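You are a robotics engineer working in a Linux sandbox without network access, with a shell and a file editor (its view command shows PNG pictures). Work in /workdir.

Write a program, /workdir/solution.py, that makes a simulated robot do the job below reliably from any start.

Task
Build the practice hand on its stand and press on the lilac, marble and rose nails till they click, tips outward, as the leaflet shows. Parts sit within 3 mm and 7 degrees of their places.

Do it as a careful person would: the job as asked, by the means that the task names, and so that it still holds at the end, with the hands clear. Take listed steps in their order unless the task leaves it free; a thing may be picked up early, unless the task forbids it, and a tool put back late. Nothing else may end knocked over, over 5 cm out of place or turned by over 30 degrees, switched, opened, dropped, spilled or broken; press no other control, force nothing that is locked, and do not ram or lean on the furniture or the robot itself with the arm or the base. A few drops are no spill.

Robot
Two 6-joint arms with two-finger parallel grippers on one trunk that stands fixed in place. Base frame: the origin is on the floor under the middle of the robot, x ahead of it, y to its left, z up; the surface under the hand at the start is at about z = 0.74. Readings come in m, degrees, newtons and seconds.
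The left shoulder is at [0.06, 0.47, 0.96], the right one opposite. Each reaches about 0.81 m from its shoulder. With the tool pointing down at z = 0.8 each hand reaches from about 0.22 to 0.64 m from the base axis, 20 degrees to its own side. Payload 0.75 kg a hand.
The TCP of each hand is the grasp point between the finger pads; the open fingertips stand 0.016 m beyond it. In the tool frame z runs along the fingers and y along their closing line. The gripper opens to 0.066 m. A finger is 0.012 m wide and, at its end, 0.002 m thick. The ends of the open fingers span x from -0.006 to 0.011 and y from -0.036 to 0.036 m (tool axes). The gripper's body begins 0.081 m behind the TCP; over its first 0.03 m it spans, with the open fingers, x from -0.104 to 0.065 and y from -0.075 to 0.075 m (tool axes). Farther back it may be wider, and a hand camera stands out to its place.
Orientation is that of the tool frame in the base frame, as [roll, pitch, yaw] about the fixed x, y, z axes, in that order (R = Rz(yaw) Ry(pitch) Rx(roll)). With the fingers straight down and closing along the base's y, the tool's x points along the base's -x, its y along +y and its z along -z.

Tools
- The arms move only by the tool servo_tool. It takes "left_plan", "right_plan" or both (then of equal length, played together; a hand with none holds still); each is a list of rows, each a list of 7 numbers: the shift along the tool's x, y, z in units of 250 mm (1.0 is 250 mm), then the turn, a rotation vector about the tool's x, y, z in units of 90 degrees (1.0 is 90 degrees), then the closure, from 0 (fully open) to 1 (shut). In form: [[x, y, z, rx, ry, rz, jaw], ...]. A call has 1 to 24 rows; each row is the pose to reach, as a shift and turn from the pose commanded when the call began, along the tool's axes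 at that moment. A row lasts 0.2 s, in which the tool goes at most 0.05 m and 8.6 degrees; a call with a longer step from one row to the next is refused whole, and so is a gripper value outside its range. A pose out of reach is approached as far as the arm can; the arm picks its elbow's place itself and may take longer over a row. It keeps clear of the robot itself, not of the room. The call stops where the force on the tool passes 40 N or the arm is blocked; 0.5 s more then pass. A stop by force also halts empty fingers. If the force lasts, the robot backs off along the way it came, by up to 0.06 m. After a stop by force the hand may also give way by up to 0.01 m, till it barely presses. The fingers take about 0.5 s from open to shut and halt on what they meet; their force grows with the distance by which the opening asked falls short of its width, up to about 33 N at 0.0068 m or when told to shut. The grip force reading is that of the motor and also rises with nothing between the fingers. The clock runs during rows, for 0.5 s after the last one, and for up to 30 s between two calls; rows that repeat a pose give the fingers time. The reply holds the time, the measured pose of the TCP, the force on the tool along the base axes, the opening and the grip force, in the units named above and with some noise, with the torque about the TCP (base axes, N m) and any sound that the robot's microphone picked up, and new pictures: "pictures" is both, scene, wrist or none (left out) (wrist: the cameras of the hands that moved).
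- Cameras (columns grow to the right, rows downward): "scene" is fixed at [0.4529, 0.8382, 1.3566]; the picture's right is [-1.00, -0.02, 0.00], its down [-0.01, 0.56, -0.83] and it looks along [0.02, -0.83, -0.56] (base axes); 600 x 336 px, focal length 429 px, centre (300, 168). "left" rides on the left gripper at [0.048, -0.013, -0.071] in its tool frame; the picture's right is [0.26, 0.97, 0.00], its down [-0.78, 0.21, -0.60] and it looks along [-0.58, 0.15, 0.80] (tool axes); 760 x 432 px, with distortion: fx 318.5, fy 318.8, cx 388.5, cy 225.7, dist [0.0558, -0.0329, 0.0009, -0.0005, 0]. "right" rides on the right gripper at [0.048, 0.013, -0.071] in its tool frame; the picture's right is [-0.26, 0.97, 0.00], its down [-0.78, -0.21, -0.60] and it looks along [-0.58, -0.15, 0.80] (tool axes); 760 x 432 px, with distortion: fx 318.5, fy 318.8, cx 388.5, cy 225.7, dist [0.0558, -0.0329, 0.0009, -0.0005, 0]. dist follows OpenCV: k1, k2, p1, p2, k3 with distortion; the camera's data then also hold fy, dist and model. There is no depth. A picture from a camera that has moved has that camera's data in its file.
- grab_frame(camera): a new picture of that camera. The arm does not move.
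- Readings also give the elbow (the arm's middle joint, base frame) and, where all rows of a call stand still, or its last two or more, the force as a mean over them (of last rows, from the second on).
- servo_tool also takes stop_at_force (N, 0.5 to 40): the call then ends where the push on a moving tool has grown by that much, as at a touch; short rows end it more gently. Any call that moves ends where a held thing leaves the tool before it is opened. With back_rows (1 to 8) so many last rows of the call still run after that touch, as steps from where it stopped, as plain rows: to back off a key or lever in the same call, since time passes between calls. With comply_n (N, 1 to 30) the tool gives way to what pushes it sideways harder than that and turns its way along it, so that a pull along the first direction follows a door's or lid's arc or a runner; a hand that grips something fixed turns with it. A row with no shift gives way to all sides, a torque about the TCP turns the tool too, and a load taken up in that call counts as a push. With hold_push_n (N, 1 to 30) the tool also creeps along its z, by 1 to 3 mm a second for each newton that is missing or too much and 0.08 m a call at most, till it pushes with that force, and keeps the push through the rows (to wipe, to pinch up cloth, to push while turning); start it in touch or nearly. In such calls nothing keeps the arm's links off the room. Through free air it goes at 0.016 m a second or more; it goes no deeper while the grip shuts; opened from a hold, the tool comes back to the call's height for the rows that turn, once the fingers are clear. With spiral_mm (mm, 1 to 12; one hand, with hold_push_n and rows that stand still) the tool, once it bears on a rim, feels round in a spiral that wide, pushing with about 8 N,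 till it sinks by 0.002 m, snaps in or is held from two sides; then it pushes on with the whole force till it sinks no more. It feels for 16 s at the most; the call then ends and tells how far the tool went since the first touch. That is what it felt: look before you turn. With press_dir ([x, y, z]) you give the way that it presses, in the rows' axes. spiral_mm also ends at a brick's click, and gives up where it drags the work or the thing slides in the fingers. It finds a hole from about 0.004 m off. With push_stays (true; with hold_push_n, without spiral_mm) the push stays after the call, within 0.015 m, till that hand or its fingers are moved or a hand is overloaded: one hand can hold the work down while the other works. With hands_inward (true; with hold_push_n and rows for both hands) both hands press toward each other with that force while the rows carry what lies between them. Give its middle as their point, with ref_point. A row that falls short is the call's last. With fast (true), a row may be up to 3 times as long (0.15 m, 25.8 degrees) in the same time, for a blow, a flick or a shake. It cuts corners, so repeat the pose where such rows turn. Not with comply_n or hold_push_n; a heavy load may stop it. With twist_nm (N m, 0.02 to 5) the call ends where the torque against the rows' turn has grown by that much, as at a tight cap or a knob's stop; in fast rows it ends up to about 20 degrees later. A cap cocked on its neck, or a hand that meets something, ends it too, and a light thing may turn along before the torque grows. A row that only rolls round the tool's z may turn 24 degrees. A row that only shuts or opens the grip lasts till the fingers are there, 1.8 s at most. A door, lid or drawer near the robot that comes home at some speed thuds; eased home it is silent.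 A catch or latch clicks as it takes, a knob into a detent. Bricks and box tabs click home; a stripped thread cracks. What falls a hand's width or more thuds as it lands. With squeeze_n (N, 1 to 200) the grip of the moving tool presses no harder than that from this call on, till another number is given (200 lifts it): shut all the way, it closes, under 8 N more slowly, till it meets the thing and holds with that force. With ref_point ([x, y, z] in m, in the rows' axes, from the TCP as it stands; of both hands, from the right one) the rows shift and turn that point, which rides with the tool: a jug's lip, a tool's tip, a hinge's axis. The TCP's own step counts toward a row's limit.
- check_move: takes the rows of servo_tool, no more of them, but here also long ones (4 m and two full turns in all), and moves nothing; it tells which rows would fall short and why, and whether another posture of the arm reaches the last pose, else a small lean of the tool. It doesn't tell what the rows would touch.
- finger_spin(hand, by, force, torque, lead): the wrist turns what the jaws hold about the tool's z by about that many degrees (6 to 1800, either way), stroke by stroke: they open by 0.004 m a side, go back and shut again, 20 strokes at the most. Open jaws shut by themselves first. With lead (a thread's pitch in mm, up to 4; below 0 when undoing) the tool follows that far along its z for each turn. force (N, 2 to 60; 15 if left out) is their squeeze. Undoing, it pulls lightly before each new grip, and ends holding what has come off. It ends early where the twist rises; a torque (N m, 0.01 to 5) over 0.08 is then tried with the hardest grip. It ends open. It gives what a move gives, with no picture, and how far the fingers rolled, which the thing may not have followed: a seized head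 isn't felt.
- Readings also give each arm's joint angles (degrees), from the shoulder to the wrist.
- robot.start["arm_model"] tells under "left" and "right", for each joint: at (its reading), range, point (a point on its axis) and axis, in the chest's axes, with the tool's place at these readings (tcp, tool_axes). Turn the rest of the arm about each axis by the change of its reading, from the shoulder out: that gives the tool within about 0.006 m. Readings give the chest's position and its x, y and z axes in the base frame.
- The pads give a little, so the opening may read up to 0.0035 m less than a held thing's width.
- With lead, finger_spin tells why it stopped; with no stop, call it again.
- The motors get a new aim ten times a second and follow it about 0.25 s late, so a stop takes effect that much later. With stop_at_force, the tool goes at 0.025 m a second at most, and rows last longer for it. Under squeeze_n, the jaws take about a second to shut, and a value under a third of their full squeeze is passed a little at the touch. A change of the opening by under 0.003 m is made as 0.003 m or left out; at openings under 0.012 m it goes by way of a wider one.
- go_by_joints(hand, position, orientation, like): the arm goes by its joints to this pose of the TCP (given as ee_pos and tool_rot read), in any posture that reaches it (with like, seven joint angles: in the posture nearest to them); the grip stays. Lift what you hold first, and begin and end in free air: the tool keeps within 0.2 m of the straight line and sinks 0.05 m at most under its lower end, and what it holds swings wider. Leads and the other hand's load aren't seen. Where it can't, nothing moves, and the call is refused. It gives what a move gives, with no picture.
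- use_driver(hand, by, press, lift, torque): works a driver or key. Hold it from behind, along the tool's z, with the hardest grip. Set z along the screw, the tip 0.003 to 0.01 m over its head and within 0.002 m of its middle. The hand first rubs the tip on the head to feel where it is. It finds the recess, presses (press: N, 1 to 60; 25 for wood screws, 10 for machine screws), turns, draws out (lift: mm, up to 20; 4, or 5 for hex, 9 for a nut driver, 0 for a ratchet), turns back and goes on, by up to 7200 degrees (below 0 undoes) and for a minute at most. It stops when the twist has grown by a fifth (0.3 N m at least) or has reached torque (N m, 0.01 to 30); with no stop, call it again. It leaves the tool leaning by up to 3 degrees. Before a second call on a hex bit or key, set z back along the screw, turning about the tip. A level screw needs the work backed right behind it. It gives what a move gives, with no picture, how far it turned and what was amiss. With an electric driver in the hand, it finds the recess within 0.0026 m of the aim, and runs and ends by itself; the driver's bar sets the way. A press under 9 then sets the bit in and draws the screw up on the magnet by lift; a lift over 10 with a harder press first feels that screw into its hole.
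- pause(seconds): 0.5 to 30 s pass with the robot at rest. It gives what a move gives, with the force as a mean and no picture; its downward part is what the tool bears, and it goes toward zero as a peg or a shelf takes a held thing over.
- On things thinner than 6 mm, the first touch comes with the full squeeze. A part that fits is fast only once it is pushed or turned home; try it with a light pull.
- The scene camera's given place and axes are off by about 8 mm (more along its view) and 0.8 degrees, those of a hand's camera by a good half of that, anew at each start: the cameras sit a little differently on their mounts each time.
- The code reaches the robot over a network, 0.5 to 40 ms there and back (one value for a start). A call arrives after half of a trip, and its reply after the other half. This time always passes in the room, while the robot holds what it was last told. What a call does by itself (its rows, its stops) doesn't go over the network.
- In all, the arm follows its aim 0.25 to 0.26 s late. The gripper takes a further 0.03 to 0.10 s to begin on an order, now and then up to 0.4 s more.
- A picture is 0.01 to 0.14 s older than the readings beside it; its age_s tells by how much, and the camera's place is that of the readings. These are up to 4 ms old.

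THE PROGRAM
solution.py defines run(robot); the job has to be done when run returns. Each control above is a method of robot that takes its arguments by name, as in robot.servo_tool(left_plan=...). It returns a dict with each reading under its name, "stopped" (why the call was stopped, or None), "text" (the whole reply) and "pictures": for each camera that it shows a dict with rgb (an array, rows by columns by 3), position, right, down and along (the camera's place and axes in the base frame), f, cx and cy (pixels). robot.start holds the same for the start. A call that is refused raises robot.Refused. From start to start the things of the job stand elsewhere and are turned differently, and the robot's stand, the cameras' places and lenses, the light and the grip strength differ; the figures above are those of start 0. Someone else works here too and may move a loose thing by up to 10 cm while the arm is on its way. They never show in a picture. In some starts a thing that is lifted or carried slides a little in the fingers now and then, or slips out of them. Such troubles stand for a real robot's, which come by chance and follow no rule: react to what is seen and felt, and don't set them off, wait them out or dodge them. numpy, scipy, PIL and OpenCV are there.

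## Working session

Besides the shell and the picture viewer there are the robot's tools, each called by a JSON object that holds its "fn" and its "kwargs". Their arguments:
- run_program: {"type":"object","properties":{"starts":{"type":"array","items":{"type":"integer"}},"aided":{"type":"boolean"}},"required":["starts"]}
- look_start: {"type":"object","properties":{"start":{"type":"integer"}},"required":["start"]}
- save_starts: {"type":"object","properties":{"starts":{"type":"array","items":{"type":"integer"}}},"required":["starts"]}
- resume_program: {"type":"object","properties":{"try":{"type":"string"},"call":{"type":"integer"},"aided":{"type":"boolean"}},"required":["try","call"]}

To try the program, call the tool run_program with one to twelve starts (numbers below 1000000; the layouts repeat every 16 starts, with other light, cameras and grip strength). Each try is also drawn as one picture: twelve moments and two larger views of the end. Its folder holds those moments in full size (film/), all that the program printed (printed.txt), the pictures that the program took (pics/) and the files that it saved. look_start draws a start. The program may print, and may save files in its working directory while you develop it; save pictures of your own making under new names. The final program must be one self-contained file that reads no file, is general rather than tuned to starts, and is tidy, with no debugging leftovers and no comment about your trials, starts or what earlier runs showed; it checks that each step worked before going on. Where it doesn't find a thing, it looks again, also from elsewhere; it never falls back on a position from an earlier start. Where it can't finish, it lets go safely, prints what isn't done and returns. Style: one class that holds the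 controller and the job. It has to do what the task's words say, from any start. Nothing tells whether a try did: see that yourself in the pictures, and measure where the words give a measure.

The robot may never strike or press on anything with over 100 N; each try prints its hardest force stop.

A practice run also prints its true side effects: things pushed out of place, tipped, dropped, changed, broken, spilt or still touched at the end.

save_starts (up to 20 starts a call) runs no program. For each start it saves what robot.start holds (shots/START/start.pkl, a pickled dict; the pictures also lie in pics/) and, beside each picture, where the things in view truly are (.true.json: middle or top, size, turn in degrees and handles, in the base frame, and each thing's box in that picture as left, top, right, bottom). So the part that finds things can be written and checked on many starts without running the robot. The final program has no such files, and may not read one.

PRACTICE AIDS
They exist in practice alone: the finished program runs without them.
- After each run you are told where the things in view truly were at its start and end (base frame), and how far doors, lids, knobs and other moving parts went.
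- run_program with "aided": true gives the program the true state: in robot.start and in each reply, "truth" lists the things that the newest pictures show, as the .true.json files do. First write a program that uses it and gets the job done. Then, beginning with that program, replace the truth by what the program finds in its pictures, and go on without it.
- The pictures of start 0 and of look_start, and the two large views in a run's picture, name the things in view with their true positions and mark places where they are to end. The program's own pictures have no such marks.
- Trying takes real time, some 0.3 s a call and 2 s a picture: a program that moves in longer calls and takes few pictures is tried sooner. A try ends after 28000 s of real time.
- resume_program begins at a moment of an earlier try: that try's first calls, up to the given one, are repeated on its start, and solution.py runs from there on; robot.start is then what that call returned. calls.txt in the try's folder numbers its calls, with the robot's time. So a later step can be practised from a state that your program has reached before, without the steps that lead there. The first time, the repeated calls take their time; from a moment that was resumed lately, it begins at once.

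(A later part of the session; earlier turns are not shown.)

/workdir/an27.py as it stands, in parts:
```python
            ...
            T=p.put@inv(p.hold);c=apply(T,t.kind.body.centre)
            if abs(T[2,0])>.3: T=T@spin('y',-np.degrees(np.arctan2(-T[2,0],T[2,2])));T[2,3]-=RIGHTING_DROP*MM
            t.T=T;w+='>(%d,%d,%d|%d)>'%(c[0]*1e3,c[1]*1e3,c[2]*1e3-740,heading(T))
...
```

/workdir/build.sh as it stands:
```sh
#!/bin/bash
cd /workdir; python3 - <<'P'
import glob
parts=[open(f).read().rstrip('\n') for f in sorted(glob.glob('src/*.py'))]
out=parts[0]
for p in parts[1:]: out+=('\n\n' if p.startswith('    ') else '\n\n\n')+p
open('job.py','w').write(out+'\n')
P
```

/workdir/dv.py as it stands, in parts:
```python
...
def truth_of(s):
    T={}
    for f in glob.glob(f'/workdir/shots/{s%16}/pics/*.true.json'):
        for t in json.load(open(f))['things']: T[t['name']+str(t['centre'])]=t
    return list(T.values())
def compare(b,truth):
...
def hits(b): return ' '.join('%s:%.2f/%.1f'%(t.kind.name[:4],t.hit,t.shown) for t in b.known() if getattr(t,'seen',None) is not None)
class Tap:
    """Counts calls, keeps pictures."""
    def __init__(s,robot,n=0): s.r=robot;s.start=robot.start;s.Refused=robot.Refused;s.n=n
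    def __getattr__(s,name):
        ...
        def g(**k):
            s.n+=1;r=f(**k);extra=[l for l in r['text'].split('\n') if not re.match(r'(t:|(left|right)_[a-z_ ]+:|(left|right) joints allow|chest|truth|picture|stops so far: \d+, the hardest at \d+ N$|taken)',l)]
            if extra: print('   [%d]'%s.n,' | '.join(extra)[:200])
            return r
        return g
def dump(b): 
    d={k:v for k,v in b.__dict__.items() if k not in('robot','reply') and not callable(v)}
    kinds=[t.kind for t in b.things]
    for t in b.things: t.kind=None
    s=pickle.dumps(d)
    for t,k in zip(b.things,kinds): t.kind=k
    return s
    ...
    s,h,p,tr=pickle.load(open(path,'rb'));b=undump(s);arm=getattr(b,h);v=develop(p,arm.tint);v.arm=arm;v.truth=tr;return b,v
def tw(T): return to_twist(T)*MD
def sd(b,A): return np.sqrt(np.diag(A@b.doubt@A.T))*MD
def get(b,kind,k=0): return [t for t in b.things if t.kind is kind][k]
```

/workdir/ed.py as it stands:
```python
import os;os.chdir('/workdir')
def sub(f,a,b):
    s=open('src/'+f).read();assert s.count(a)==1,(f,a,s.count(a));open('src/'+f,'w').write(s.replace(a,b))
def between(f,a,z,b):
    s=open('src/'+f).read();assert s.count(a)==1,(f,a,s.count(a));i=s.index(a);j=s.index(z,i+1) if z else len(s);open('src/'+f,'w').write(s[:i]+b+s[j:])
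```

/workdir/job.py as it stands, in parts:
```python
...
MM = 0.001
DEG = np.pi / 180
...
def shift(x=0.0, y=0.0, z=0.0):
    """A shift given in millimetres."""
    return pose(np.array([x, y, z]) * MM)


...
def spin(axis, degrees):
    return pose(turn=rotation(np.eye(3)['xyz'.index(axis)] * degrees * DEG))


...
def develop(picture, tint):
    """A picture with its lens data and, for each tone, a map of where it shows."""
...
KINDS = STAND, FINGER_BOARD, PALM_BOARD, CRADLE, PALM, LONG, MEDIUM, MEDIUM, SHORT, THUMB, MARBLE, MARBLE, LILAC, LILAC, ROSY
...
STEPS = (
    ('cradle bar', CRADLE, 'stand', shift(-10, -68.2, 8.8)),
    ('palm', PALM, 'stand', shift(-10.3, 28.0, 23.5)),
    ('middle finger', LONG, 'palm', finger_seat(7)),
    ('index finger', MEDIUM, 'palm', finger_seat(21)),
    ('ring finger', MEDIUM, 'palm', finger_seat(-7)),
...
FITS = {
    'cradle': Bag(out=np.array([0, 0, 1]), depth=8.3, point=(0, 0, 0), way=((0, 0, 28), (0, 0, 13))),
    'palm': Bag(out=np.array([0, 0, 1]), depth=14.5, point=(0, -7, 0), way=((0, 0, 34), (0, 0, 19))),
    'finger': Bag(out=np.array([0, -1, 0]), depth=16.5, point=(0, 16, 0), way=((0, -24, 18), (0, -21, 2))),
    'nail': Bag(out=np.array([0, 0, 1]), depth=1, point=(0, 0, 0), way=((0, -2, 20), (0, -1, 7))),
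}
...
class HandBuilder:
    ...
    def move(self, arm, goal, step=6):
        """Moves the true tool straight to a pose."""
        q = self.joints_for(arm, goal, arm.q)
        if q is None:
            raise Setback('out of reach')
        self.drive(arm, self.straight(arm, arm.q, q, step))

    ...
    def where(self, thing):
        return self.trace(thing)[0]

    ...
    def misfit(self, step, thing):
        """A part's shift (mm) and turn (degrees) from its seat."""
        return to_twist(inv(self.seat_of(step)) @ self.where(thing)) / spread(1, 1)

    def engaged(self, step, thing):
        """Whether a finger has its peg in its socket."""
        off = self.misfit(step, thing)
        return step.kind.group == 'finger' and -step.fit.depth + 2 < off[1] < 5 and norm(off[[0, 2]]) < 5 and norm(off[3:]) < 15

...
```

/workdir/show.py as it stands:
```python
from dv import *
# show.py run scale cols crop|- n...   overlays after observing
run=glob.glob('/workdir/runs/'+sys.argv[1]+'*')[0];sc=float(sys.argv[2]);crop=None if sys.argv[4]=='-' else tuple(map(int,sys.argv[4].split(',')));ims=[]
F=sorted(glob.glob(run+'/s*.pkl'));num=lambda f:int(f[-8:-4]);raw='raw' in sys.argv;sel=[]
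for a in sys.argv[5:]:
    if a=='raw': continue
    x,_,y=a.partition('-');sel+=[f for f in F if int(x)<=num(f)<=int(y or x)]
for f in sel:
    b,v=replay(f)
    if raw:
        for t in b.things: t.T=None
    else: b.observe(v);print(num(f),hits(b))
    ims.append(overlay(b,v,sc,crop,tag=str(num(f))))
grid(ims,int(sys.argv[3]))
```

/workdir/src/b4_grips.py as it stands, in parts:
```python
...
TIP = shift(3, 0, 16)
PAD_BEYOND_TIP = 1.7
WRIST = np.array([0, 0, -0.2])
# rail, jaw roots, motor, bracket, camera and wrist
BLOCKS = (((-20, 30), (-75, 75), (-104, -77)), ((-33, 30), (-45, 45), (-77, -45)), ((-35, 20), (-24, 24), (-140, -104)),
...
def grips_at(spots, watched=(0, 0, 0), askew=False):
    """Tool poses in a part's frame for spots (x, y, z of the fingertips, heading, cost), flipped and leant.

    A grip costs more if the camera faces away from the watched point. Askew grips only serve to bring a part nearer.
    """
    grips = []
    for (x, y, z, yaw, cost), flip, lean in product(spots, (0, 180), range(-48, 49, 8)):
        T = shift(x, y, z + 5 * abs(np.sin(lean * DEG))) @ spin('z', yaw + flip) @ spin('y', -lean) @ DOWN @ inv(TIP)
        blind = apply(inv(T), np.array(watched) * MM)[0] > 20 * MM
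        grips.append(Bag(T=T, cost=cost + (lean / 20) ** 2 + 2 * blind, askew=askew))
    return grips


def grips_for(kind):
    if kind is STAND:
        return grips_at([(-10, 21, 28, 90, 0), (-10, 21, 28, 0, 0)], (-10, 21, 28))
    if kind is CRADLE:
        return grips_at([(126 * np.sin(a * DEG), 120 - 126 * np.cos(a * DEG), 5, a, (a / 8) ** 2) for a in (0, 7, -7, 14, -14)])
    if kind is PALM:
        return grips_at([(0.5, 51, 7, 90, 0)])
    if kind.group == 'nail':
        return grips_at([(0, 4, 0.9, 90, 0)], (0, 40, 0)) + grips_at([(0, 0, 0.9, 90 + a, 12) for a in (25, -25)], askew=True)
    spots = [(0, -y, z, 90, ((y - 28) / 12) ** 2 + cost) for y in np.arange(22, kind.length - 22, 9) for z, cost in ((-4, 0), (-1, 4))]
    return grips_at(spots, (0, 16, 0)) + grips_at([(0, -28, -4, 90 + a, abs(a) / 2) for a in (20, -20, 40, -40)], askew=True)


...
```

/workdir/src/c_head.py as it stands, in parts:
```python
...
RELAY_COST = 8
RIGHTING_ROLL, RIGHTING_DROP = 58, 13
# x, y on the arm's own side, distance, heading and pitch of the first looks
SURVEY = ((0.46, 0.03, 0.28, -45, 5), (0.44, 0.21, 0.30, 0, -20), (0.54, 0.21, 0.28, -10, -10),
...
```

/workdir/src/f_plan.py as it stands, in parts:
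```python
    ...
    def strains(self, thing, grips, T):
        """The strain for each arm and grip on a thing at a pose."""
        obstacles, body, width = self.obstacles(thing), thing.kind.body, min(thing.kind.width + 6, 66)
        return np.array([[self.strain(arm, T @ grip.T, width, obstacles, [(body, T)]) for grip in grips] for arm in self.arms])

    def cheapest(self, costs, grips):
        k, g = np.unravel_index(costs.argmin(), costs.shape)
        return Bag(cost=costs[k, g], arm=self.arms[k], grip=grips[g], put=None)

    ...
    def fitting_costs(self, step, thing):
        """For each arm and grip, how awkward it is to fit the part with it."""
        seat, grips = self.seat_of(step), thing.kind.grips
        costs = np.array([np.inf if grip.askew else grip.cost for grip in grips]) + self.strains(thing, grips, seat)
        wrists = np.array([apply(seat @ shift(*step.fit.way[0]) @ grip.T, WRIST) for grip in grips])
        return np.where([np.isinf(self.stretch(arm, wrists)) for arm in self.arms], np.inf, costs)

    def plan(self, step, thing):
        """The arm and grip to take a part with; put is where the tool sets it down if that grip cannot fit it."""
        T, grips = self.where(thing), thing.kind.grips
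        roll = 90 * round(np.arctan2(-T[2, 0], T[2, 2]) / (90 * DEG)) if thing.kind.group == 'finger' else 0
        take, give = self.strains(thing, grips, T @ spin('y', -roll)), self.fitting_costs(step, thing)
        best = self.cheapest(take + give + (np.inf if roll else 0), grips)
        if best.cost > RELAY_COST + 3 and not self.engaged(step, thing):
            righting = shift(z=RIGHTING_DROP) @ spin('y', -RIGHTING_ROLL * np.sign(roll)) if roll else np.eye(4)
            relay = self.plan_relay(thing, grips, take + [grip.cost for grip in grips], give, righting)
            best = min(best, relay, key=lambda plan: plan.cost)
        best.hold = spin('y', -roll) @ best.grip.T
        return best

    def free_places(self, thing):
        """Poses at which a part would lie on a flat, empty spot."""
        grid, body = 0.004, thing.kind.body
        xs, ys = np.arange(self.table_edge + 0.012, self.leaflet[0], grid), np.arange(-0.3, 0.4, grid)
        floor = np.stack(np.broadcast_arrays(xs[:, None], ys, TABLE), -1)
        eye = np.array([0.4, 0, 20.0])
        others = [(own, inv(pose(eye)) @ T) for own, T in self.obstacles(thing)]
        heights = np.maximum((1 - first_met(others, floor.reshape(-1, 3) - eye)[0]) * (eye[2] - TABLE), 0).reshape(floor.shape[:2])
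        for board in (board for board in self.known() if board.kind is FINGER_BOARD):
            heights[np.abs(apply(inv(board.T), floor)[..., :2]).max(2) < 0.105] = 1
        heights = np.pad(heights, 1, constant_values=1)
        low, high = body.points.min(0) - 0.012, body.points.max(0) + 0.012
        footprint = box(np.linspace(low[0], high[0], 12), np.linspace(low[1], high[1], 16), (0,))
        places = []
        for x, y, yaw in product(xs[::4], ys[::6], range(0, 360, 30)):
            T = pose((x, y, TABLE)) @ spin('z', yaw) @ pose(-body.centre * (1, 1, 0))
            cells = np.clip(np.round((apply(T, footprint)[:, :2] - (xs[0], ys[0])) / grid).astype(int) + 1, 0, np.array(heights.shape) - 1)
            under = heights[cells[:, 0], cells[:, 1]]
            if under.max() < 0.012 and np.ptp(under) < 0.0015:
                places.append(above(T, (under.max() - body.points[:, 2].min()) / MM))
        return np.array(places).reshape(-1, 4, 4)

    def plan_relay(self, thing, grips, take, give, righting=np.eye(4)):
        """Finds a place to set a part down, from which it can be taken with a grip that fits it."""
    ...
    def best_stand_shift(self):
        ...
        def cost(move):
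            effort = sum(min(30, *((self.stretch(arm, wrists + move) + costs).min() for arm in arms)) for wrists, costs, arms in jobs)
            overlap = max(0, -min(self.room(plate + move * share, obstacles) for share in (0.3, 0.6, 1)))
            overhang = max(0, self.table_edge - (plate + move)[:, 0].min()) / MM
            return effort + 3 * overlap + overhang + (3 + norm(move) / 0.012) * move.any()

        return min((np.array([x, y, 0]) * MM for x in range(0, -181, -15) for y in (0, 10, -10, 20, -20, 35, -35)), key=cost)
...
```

```bash
cd /workdir && python3 - <<'P'
from ed import *
f='b4_grips.py'
sub(f,'''        return grips_at([(0, 4, 0.9, 90, 0)], (0, 40, 0)) + grips_at([(0, 0, 0.9, 90 + a, 12) for a in (25, -25)], askew=True)
''','''        grips = grips_at([(0, 4, 0.9, 90, 0)], (0, 40, 0))
        for grip in grips:
            # leaning out over the nail's tip leaves room for the hand that holds the palm
            grip.crowding = (max(0, 26 - np.arcsin(grip.T[1, 2]) / DEG) / 7) ** 2
        return grips + grips_at([(0, 0, 0.9, 90 + a, 12) for a in (25, -25)], askew=True)
''')
sub(f,"cost=cost + (lean / 20) ** 2 + 2 * blind, askew=askew))","cost=cost + (lean / 20) ** 2 + 2 * blind, crowding=0, askew=askew, shallow=z == SHALLOW))")
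sub(f,"((-4, 0), (-1, 4))]","((-4, 0), (SHALLOW, 4))]")
sub(f,"PAD_BEYOND_TIP = 1.7\n","PAD_BEYOND_TIP = 1.7\nSHALLOW = -1\n")
sub('c_head.py',"RIGHTING_ROLL, RIGHTING_DROP = 58, 13\n","")
f='f_plan.py'
sub(f,"np.inf if grip.askew else grip.cost for","np.inf if grip.askew else grip.cost + grip.crowding for")
between(f,"    def plan(self, step","    def free_places",'''    def plan(self, step, thing):
        """The arm and grip to take a part with; put is where the tool sets it down if that grip cannot fit it."""
        T, grips, give = self.where(thing), thing.kind.grips, self.fitting_costs(step, thing)
        roll = 90 * round(np.arctan2(-T[2, 0], T[2, 2]) / (90 * DEG)) if thing.kind.group == 'finger' else 0
        side, righting = np.eye(4), np.eye(4)
        if roll:
            # a finger that lies on its side is gripped from one side and laid down from the other
            grips = [grip for grip in grips if grip.shallow]
            side, righting = spin('y', 18 * np.sign(roll) - roll), shift(z=1.5) @ spin('y', -50 * np.sign(roll))
        take = self.strains(thing, grips, T @ side)
        best = Bag(cost=np.inf, grip=grips[0]) if roll else self.cheapest(take + give, grips)
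        if best.cost > RELAY_COST + 3 and not self.engaged(step, thing):
            relay = self.plan_relay(thing, grips, take + [grip.cost for grip in grips], give, righting)
            best = min(best, relay, key=lambda plan: plan.cost)
        best.hold = side @ best.grip.T
        return best

''')
sub(f,'''            overhang = max(0, self.table_edge - (plate + move)[:, 0].min()) / MM
            return effort + 3 * overlap + overhang + (3 + norm(move) / 0.012) * move.any()
''','''            strip = ((plate + move)[:, 0].min() - self.table_edge) / MM
            return effort + 3 * overlap + max(0, -strip) + np.clip(80 - strip, 0, 40) / 2 + (3 + norm(move) / 0.012) * move.any()
''')
P
./build.sh; sed -i 's/;T\[2,3\]-=RIGHTING_DROP\*MM//' an27.py
export OMP_NUM_THREADS=1; (python3 an27.py 0 1 2 4 6 7 > v/p1.txt 2>&1 &  python3 an27.py 9 11 12 13 14 15 > v/p2.txt 2>&1; wait); cat v/p1.txt v/p2.txt
```

```text
0 [0. 0.] L0:0 L24:2 R24:2 R15:1 R0:14>(249,-35,8|180)>L0:0 R0:9>(313,-11,7|-149)>L0:0 R15:1 R24:2h2 R32:8h2 R24:2h2 R0:10>(265,-107,2|180)>L24:2h6 R24:2h3 39s
1 [-45.   0.] L0:0 L24:2 R24:15>(315,12,8|180)>L0:0 R15:1 R0:11>(315,-35,8|180)>L7:0 R0:9>(299,-11,7|180)>L0:0 R15:1 R24:2h2 R0:10>(299,-83,2|-149)>L24:2h4 R24:2h2 R0:10>(299,-83,2|-149)>L24:2h5 R24:2h3 43s
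2 [-60.  10.] L0:0 L24:5 R19:26>(349,12,9|0)>L0:0 R32:3 R0:9>(349,-11,8|180)>L7:0 R32:30>(349,36,7|0)>L0:0 R32:3 R40:6h1 R0:10>(349,-83,2|-149)>L24:2h10 R24:2h2 R0:11>(349,-83,2|-149)>L24:2h7 R24:2h3 35s
4 [-45.   0.] L0:0 L24:13 R32:3 R24:2 R31:13>(349,12,8|180)>L0:0 R0:10>(349,-35,7|180)>L7:1 R24:2 R24:2h3 R0:10>(349,-83,2|-149)>L24:2h8 R24:2h2 R0:10>(349,-83,2|-149)>L24:2h7 R24:2h3 27s
6 [-45.  20.] L0:0 L31:4 R15:1 R7:0 R40:6 R0:10>(299,-11,7|180)>L0:0 R7:0 R24:2h2 R32:4h3 R24:2h2 R0:10>(299,-83,2|-149)>L24:2h5 R24:2h3 32s
7 [0. 0.] L0:0 L24:2 R24:5 R24:2 R0:9>(297,-11,8|-120)>L0:0 R0:9>(313,-11,7|-149)>L0:0 R15:11>(313,-35,9|-90)>R24:2 R24:2h2 R0:10>(265,-107,2|180)>L24:2h8 R24:2h2 R0:10>(265,-107,2|180)>L24:2h7 R24:2h3 36s
9 [-45.  20.] L0:0 L31:5 R15:1 R7:0 R7:11>(299,-11,8|180)>L0:0 R0:9>(299,-11,7|180)>L0:0 R15:1 R24:2h2 R24:3h4 R24:2h2 R0:10>(315,-83,2|-149)>L24:2h5 R24:2h3 34s
11 [-75.  10.] L0:0 L32:4 R15:2 R7:0 R32:10 R0:9>(299,-11,7|180)>L0:0 R7:0 R24:2h2 R32:9h3 R24:2h2 R0:11>(315,-83,2|180)>L24:2h5 R24:2h3 32s
12 [-150.   20.] L15:1 L0:0 R24:6 R31:10 R24:9 R15:4 R16:13>(299,-107,9|180)>L24:2 R0:41>(299,-83,2|0)>L7:33h6 R0:49>(299,-83,2|59)>L15:41h12 R0:26>(299,-83,2|-149)>L7:17h4 R0:21h6 R0:10>(299,-83,2|-120)>L24:2h3 46s
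13 [-45.  20.] L0:0 L31:5 R15:1 R7:0 R24:9 R7:10>(299,-11,7|180)>L0:0 R7:0 R24:2h2 R32:7h3 R24:2h2 R0:11>(299,-83,2|-149)>L24:2h5 R24:2h3 27s
14 [-60.  10.] L7:0 L32:7 R15:1 R7:0 R16:12>(299,-11,8|180)>L0:0 R0:9>(299,-11,7|180)>L0:0 R8:0 R24:2h2 R24:3h4 R24:2h2 R0:11>(299,-83,2|-149)>L24:2h5 R24:2h3 30s
15 [0. 0.] L0:0 L24:3 R40:11 R32:3 R0:9>(299,-11,8|180)>L0:0 R15:10>(315,-11,7|-90)>L0:0 R24:2 R40:6h1 R0:10>(315,-83,2|180)>L24:2h8 R24:2h2 R0:11>(315,-83,2|180)>L24:2h8 R24:2h3 30s
```

```bash
cd /workdir && df -h . | tail -1; python3 - <<'P'
from ed import *
sub('b4_grips.py',"grip.crowding = (max(0, 26 - np.arcsin(grip.T[1, 2]) / DEG) / 7) ** 2","grip.crowding = np.clip(26 - np.arcsin(grip.T[1, 2]) / DEG, 0, 30) / 3")
s=open('dv.py').read()
i=s.index('def dump(b)');j=s.index('def tw(T)')
s=s[:i]+'''import io,traceback
SHARED=list({id(k):k for k in KINDS}.values())+list(FITS.values())
class Pk(pickle.Pickler):
    def persistent_id(s,o): return next((i for i,k in enumerate(SHARED) if k is o),None) if isinstance(o,Bag) else None
class Un(pickle.Unpickler):
    def persistent_load(s,i): return SHARED[i]
def dump(b):
    f=io.BytesIO();Pk(f).dump({k:v for k,v in b.__dict__.items() if k not in('robot','reply') and not callable(v)});return f.getvalue()
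def undump(s,robot=None):
    b=HandBuilder.__new__(HandBuilder);b.__dict__.update(Un(io.BytesIO(s)).load());b.robot=robot
    for name,kind,on,seat in STEPS: b.steps[name].seat=seat
    return b
def save(b,name,quiet=False):
    pickle.dump((b.robot.n,dump(b)),open(name+'.ck','wb'))
    if not quiet: print('checkpoint',name,b.robot.n)
def load(robot,path):
    n,s=pickle.load(open(glob.glob('/workdir/runs/'+path.replace('/','*/')+'.ck')[0],'rb'));b=undump(s,Tap(robot,n));b.reply=robot.start;return watch(b)
def watch(b):
    """Saves the state before each picture, for replay, and logs the main moves."""
    snap=b.snap
    def snap2(arm):
        v=snap(arm);v.n=b.robot.n;p=dict(b.reply['pictures'][arm.name]);p['rgb']=cv2.imencode('.png',p['rgb'])[1];pickle.dump((dump(b),arm.name,p,b.reply.get('truth')),open('s%04d.pkl'%v.n,'wb'));return v
    b.snap=snap2;log=open('log.txt','w');t0=time.time()
    def say(*a): print('%4d %4.0fs'%(b.robot.n,time.time()-t0),*a,file=log,flush=True)
    b.say=b.robot.say=say
    def wrap(name,before=None,after=None):
        f=getattr(b,name)
        def g(*a,**k):
            if before: before(*a,**k)
            try: r=f(*a,**k)
            except Setback as e:
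                if not hasattr(e,'told'): e.told=1;say('  !! in',name,e)
                raise
            if after: after(r,*a,**k)
            return r
        setattr(b,name,g)
    def mis():
        st=getattr(b,'now',None);t=st and next((a.load for a in b.arms if a.load),st.thing)
        return ' | off %s'%b.misfit(b.steps[st.name],t) if t and t.T is not None and b.stand.T is not None and st.on and t.kind is st.kind and norm(b.misfit(st,t)[:3])<60 else ''
    def start(st):
        if not st.failures: save(b,st.name.replace(' ','_'),True)
        b.now=st;say('== '+st.name,'failures',st.failures)
    wrap('install',start,lambda r,st:say('== DONE',st.name,b.misfit(st,st.thing)))
    wrap('look',after=lambda r,arm:say('  look',arm.name[0],hits(b),mis()))
    wrap('grasp',lambda t,p:say('grasp',t.kind.name,p.arm.name,'cost %.0f'%p.cost,'lean %.0f'%np.degrees(np.arccos(-(b.where(t)@p.hold)[2,2])),'at',b.where(t)[:3,3]*1e3,'relay' if p.put is not None else ''),lambda r,t,p:say('  width',p.arm.width,tw(p.hold@t.T)))
    wrap('put_down',lambda a,T:say('put_down',(T@TIP)[:3,3]*1e3))
    wrap('align',after=lambda r,*a:say('  aligned',mis()))
    wrap('press',after=lambda r,arm,g,p,f:say('  press',arm.name[0],f,'sunk %.1f'%r,np.array(b.reply[arm.name+'_ft_force']),mis()))
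    for n in('recover','review','hold_palm','let_go','set_aside','present'): wrap(n,lambda *a,n=n,**k:say(n))
    wrap('slide_in',lambda st,a:st.failures or save(b,st.name.replace(' ','_')+'_held',True));wrap('press_on',lambda st,a:st.failures or save(b,st.name.replace(' ','_')+'_held',True))
    wrap('fetch');wrap('best_stand_shift',after=lambda r:say('shift',r*1e3))
    wrap('survey',after=lambda r:(save(b,'survey',True),say('edge %.3f'%b.table_edge,compare(b,truth_of(int(os.getcwd().split('start')[1]))))))
    return b
import os
def replay(path):
    s,h,p,tr=pickle.load(open(path,'rb'));b=undump(s);arm=getattr(b,h)
    if p['rgb'].ndim<3: p['rgb']=cv2.imdecode(p['rgb'],1)
    v=develop(p,arm.tint);v.arm=arm;v.truth=tr;return b,v
'''+s[j:]
s=s.replace("if extra: print('   [%d]'%s.n,' | '.join(extra)[:200])","if extra: getattr(s,'say')('   >>',' | '.join(extra)[:200])").replace("s.Refused=robot.Refused;s.n=n","s.Refused=robot.Refused;s.n=n;s.say=print")
open('dv.py','w').write(s)
P
./build.sh; sed -i 's/    else: b.observe(v)/    else: v.arm.load and b.follow_load(v);b.observe(v)/' show.py
cat > devrun.py <<'P'
import sys; sys.path.insert(0,'/workdir')
from dv import *
def run(robot):
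    watch(HandBuilder(Tap(robot))).run()
P
cp devrun.py solution.py
```

```text
/dev/vda        252G  2.4G   79G   3% /
```

{"fn": "run_program", "kwargs": {"starts": [15]}}

```text
start 15: the program ran to its end; ended at 398 s after 193 calls; force stops 10, the hardest at 40 N; side effects: none; picture: runs/030_start15/film.png
truly, at the start (base frame, m): hand stand middle [0.479, 0.081, 0.759], turned -93.0 degrees; purple cradle bar middle [0.37, 0.303, 0.756], turned -90.0 degrees; practice palm middle [0.482, 0.302, 0.758], turned -90.0 degrees; long practice finger middle [0.482, -0.09, 0.754], turned -90.0 degrees; practice thumb middle [0.496, -0.13, 0.755], turned -90.0 degrees; medium practice finger middle [0.487, -0.17, 0.754], turned -90.0 degrees; short practice finger middle [0.588, -0.223, 0.748], turned -57.0 degrees; medium practice finger middle [0.487, -0.25, 0.754], turned -90.0 degrees; marble nail middle [0.372, -0.09, 0.76], turned -90.0 degrees; lilac nail middle [0.372, -0.13, 0.76], turned -90.0 degrees; rose nail middle [0.372, -0.17, 0.76], turned -90.0 degrees; marble nail middle [0.372, -0.21, 0.76], turned -90.0 degrees; lilac nail middle [0.372, -0.25, 0.76], turned -90.0 degrees; finger board middle [0.445, -0.17, 0.749], turned -90.0 degrees; palm board middle [0.448, 0.303, 0.743], turned -90.0 degrees; leaflet middle [0.752, 0.121, 0.873], turned -82.0 degrees
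truly, at the end (base frame, m): hand stand middle [0.479, 0.081, 0.759], turned -93.0 degrees; purple cradle bar middle [0.384, 0.295, 0.756], turned -89.0 degrees; practice palm middle [0.496, 0.295, 0.758], turned -89.0 degrees; long practice finger middle [0.482, -0.09, 0.754], turned -90.0 degrees; practice thumb middle [0.496, -0.13, 0.755], turned -90.0 degrees; medium practice finger middle [0.487, -0.17, 0.754], turned -90.0 degrees; short practice finger middle [0.588, -0.223, 0.748], turned -57.0 degrees; medium practice finger middle [0.487, -0.25, 0.754], turned -90.0 degrees; marble nail middle [0.372, -0.09, 0.76], turned -90.0 degrees; lilac nail middle [0.372, -0.13, 0.76], turned -90.0 degrees; rose nail middle [0.372, -0.17, 0.76], turned -90.0 degrees; marble nail middle [0.372, -0.21, 0.76], turned -90.0 degrees; lilac nail middle [0.372, -0.25, 0.76], turned -90.0 degrees; palm board middle [0.462, 0.295, 0.743], turned -89.0 degrees; finger board middle [0.445, -0.17, 0.749], turned -90.0 degrees
cradle bar: the left hand was stopped
cradle bar: the left hand was stopped
cradle bar: the left hand was stopped
cradle bar: the left hand was stopped
cradle bar: the left hand was stopped
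cradle bar: the left hand was stopped
cradle bar: the left hand was stopped
cradle bar: the left hand was stopped
cradle bar: the left hand was stopped
cradle bar: the left hand was stopped
the cradle bar could not be put in place
Not done: cradle bar, palm, middle finger, index finger, ring finger, little finger, thumb, middle nail, ring nail, index nail, little nail, thumb nail
```

```bash
cd /workdir; ls; ls runs/030_start15; cat runs/030_start15/log.txt | head -120
```

```text
__pycache__
an1.py
an10.py
an11.py
an12.py
an13.py
an14.py
an15.py
an16.py
an17.py
an18.py
an19.py
an2.py
an20.py
an21.py
an22.py
an23.py
an24.py
an25.py
an26.py
an27.py
an28.py
an29.py
an3.py
an4.py
an5.py
an6.py
an7.py
an8.py
an9.py
build.sh
cal.py
core.py
dev.py
devrun.py
dv.py
ed.py
fit2.py
fitdev.py
job.py
job_v1.py
m_cams.pkl
m_jaw.pkl
ortho.py
pics
runs
sheet.py
shots
show.py
solution.py
src
src_v1
start0
up.py
v
xp.py
calls.txt
cradle_bar.ck
film
film.png
log.txt
pics
printed.txt
s0003.pkl
s0006.pkl
s0009.pkl
s0011.pkl
s0014.pkl
s0017.pkl
s0020.pkl
s0023.pkl
s0025.pkl
s0028.pkl
s0031.pkl
s0033.pkl
s0044.pkl
s0046.pkl
s0048.pkl
s0060.pkl
s0062.pkl
s0064.pkl
s0076.pkl
s0078.pkl
s0080.pkl
s0094.pkl
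s0096.pkl
s0098.pkl
s0113.pkl
s0115.pkl
s0117.pkl
s0129.pkl
s0131.pkl
s0133.pkl
s0145.pkl
s0147.pkl
s0149.pkl
s0161.pkl
s0163.pkl
s0165.pkl
s0180.pkl
s0182.pkl
s0184.pkl
solution.py
survey.ck
  29   65s edge 0.264 stand -1,1,-0|-0|t0/0  finger -6,5,-6|-90|t0/0  palm b 16,-478,-0|-90|t0/0  cradle -3,1,-0|-0|t7/0  palm -1,1,-1|-0|t0/0  long f -1,0,0|0|t0/0  medium -1,-0,0|-0|t0/0  medium -1,-0,0|-0|t0/0  short  -1,-1,-0|0|t0/0  thumb 93,-94,-9|32|t1/0  marble -2,0,1|-2|t0/0  marble -2,0,1|-0|t0/0  lilac  -2,-0,1|-2|t0/0  lilac  -2,0,1|-1|t0/0  rose n -2,0,1|-1|t0/0
  29   65s shift [0. 0. 0.]
  29   65s == cradle bar failures 0
  29   66s grasp cradle bar left cost 0 lean 7 at [364.3 303.7 745.4] 
  31   71s   look l stan:0.87/0.7 crad:0.58/1.0 palm:0.82/0.8 
  33   75s   look l stan:0.87/0.1 crad:0.57/0.8 palm:0.73/0.3 
  40   87s    >> stopped in row 4 (left hand): the force on the tool passed its limit at 40 N (the readings are from after the stop); the commanded pose is now the measured one
  40   87s   !! in grasp the left hand was stopped
  40   87s recover
  41   89s review
  44   93s   look l stan:0.79/1.1 fing:0.31/0.4 palm:0.40/0.3 palm:0.79/0.3 long:0.72/0.8 medi:0.37/0.5 shor:0.61/0.6 thum:0.62/0.7 
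  44   93s == cradle bar failures 1
  44   95s grasp cradle bar left cost 0 lean 3 at [365.8 302.  744.4] 
  46   99s   look l stan:0.83/0.6 crad:0.58/1.0 palm:0.80/0.8 
  48  103s   look l stan:0.87/0.1 crad:0.56/0.8 palm:0.78/0.3 
  56  117s    >> stopped in row 4 (left hand): the force on the tool passed its limit at 40 N (the readings are from after the stop); the commanded pose is now the measured one
  56  117s   !! in grasp the left hand was stopped
  56  117s recover
  57  119s review
  60  124s   look l stan:0.80/1.1 fing:0.28/0.4 palm:0.39/0.3 palm:0.83/0.3 long:0.74/0.7 medi:0.50/0.5 shor:0.61/0.6 thum:0.61/0.6 
  60  124s == cradle bar failures 2
  60  125s grasp cradle bar left cost 0 lean 0 at [367.7 300.9 744. ] 
  62  130s   look l stan:0.86/0.9 crad:0.56/1.0 palm:0.80/0.8 
  64  133s   look l stan:0.87/0.1 crad:0.56/0.8 palm:0.80/0.3 
  72  146s    >> stopped in row 4 (left hand): the force on the tool passed its limit at 40 N (the readings are from after the stop); the commanded pose is now the measured one
  72  146s   !! in grasp the left hand was stopped
  72  146s recover
  73  148s review
  76  153s   look l stan:0.80/1.1 fing:0.30/0.4 palm:0.38/0.5 palm:0.82/0.3 long:0.70/0.7 medi:0.53/0.5 shor:0.65/0.6 thum:0.58/0.6 
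  76  153s == cradle bar failures 3
  76  154s grasp cradle bar left cost 0 lean 0 at [368.1 300.2 744. ] 
  78  159s   look l stan:0.87/0.9 crad:0.59/1.0 palm:0.78/0.8 
  80  163s   look l stan:0.87/0.1 crad:0.56/0.8 palm:0.77/0.3 
  90  177s    >> stopped in row 4 (left hand): the force on the tool passed its limit at 40 N (the readings are from after the stop); the commanded pose is now the measured one
  90  177s   !! in grasp the left hand was stopped
  90  177s recover
  91  179s review
  94  184s   look l stan:0.79/1.1 fing:0.32/0.4 palm:0.40/0.5 palm:0.83/0.3 long:0.72/0.8 medi:0.46/0.5 shor:0.62/0.6 thum:0.64/0.6 
  94  184s == cradle bar failures 4
  94  185s grasp cradle bar left cost 0 lean 0 at [368.9 299.8 744. ] 
  96  190s   look l stan:0.86/0.9 crad:0.56/1.0 palm:0.77/0.8 
  98  193s   look l stan:0.87/0.1 crad:0.58/0.8 palm:0.78/0.3 
 109  210s    >> stopped in row 4 (left hand): the force on the tool passed its limit at 40 N (the readings are from after the stop); the commanded pose is now the measured one
 109  210s   !! in grasp the left hand was stopped
 109  210s recover
 110  212s review
 113  217s   look l stan:0.79/1.1 fing:0.30/0.4 palm:0.38/0.5 palm:0.80/0.3 long:0.72/0.8 medi:0.42/0.5 shor:0.70/0.6 thum:0.66/0.6 
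 113  217s == cradle bar failures 5
 113  218s grasp cradle bar left cost 0 lean 0 at [369.3 298.9 744. ] 
 115  223s   look l stan:0.85/0.9 crad:0.58/1.0 palm:0.76/0.8 
 117  227s   look l stan:0.87/0.1 crad:0.57/0.8 palm:0.77/0.4 
 125  242s    >> stopped in row 4 (left hand): the force on the tool passed its limit at 40 N (the readings are from after the stop); the commanded pose is now the measured one
 125  242s   !! in grasp the left hand was stopped
 125  242s recover
 126  244s review
 129  248s   look l stan:0.79/1.1 fing:0.32/0.4 palm:0.39/0.5 palm:0.74/0.3 long:0.72/0.8 medi:0.50/0.5 shor:0.61/0.6 thum:0.67/0.6 
 129  248s == cradle bar failures 6
 129  249s grasp cradle bar left cost 0 lean 0 at [369.6 298.3 744. ] 
 131  254s   look l stan:0.84/1.0 crad:0.60/1.0 palm:0.75/0.8 
 133  258s   look l stan:0.86/0.1 crad:0.58/0.8 palm:0.76/0.3 
 141  272s    >> stopped in row 4 (left hand): the force on the tool passed its limit at 40 N (the readings are from after the stop); the commanded pose is now the measured one
 141  272s   !! in grasp the left hand was stopped
 141  272s recover
 142  274s review
 145  279s   look l stan:0.79/1.1 fing:0.30/0.4 palm:0.37/0.3 palm:0.28/0.3 long:0.72/0.7 medi:0.53/0.5 shor:0.69/0.6 thum:0.64/0.7 
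 145  279s == cradle bar failures 7
 145  280s grasp cradle bar left cost 0 lean 0 at [370.2 298.  744. ] 
 147  285s   look l stan:0.83/0.9 crad:0.61/1.0 palm:0.70/0.8 
 149  288s   look l stan:0.86/0.1 crad:0.57/0.8 palm:0.66/0.4 
 157  303s    >> stopped in row 4 (left hand): the force on the tool passed its limit at 40 N (the readings are from after the stop); the commanded pose is now the measured one
 157  303s   !! in grasp the left hand was stopped
 157  303s recover
 158  305s review
 161  310s   look l stan:0.79/1.1 fing:0.32/0.4 palm:0.38/0.5 palm:0.11/0.3 long:0.74/0.7 medi:0.51/0.5 shor:0.64/0.6 thum:0.59/0.7 
 161  310s == cradle bar failures 8
 161  311s grasp cradle bar left cost 0 lean 0 at [371.2 297.2 744. ] 
 163  316s   look l stan:0.86/1.1 crad:0.59/1.0 palm:0.25/0.8 
 165  319s   look l stan:0.82/0.1 crad:0.57/0.8 palm:0.00/0.4 
 176  335s    >> stopped in row 4 (left hand): the force on the tool passed its limit at 40 N (the readings are from after the stop); the commanded pose is now the measured one
 176  335s   !! in grasp the left hand was stopped
 176  335s recover
 177  337s review
 180  342s   look l stan:0.76/1.2 fing:0.30/0.4 palm:0.37/0.5 palm:0.10/0.3 long:0.76/0.7 medi:0.48/0.5 shor:0.70/0.6 thum:0.56/0.5 
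 180  342s == cradle bar failures 9
 180  343s grasp cradle bar left cost 0 lean 0 at [375.9 293.9 744. ] 
 182  348s   look l stan:0.85/1.0 crad:0.58/1.0 palm:0.18/0.8 
 184  351s   look l stan:0.84/0.1 crad:0.59/0.8 palm:0.00/0.4 
 192  364s    >> stopped in row 4 (left hand): the force on the tool passed its limit at 40 N (the readings are from after the stop); the commanded pose is now the measured one
 192  364s   !! in grasp the left hand was stopped
```

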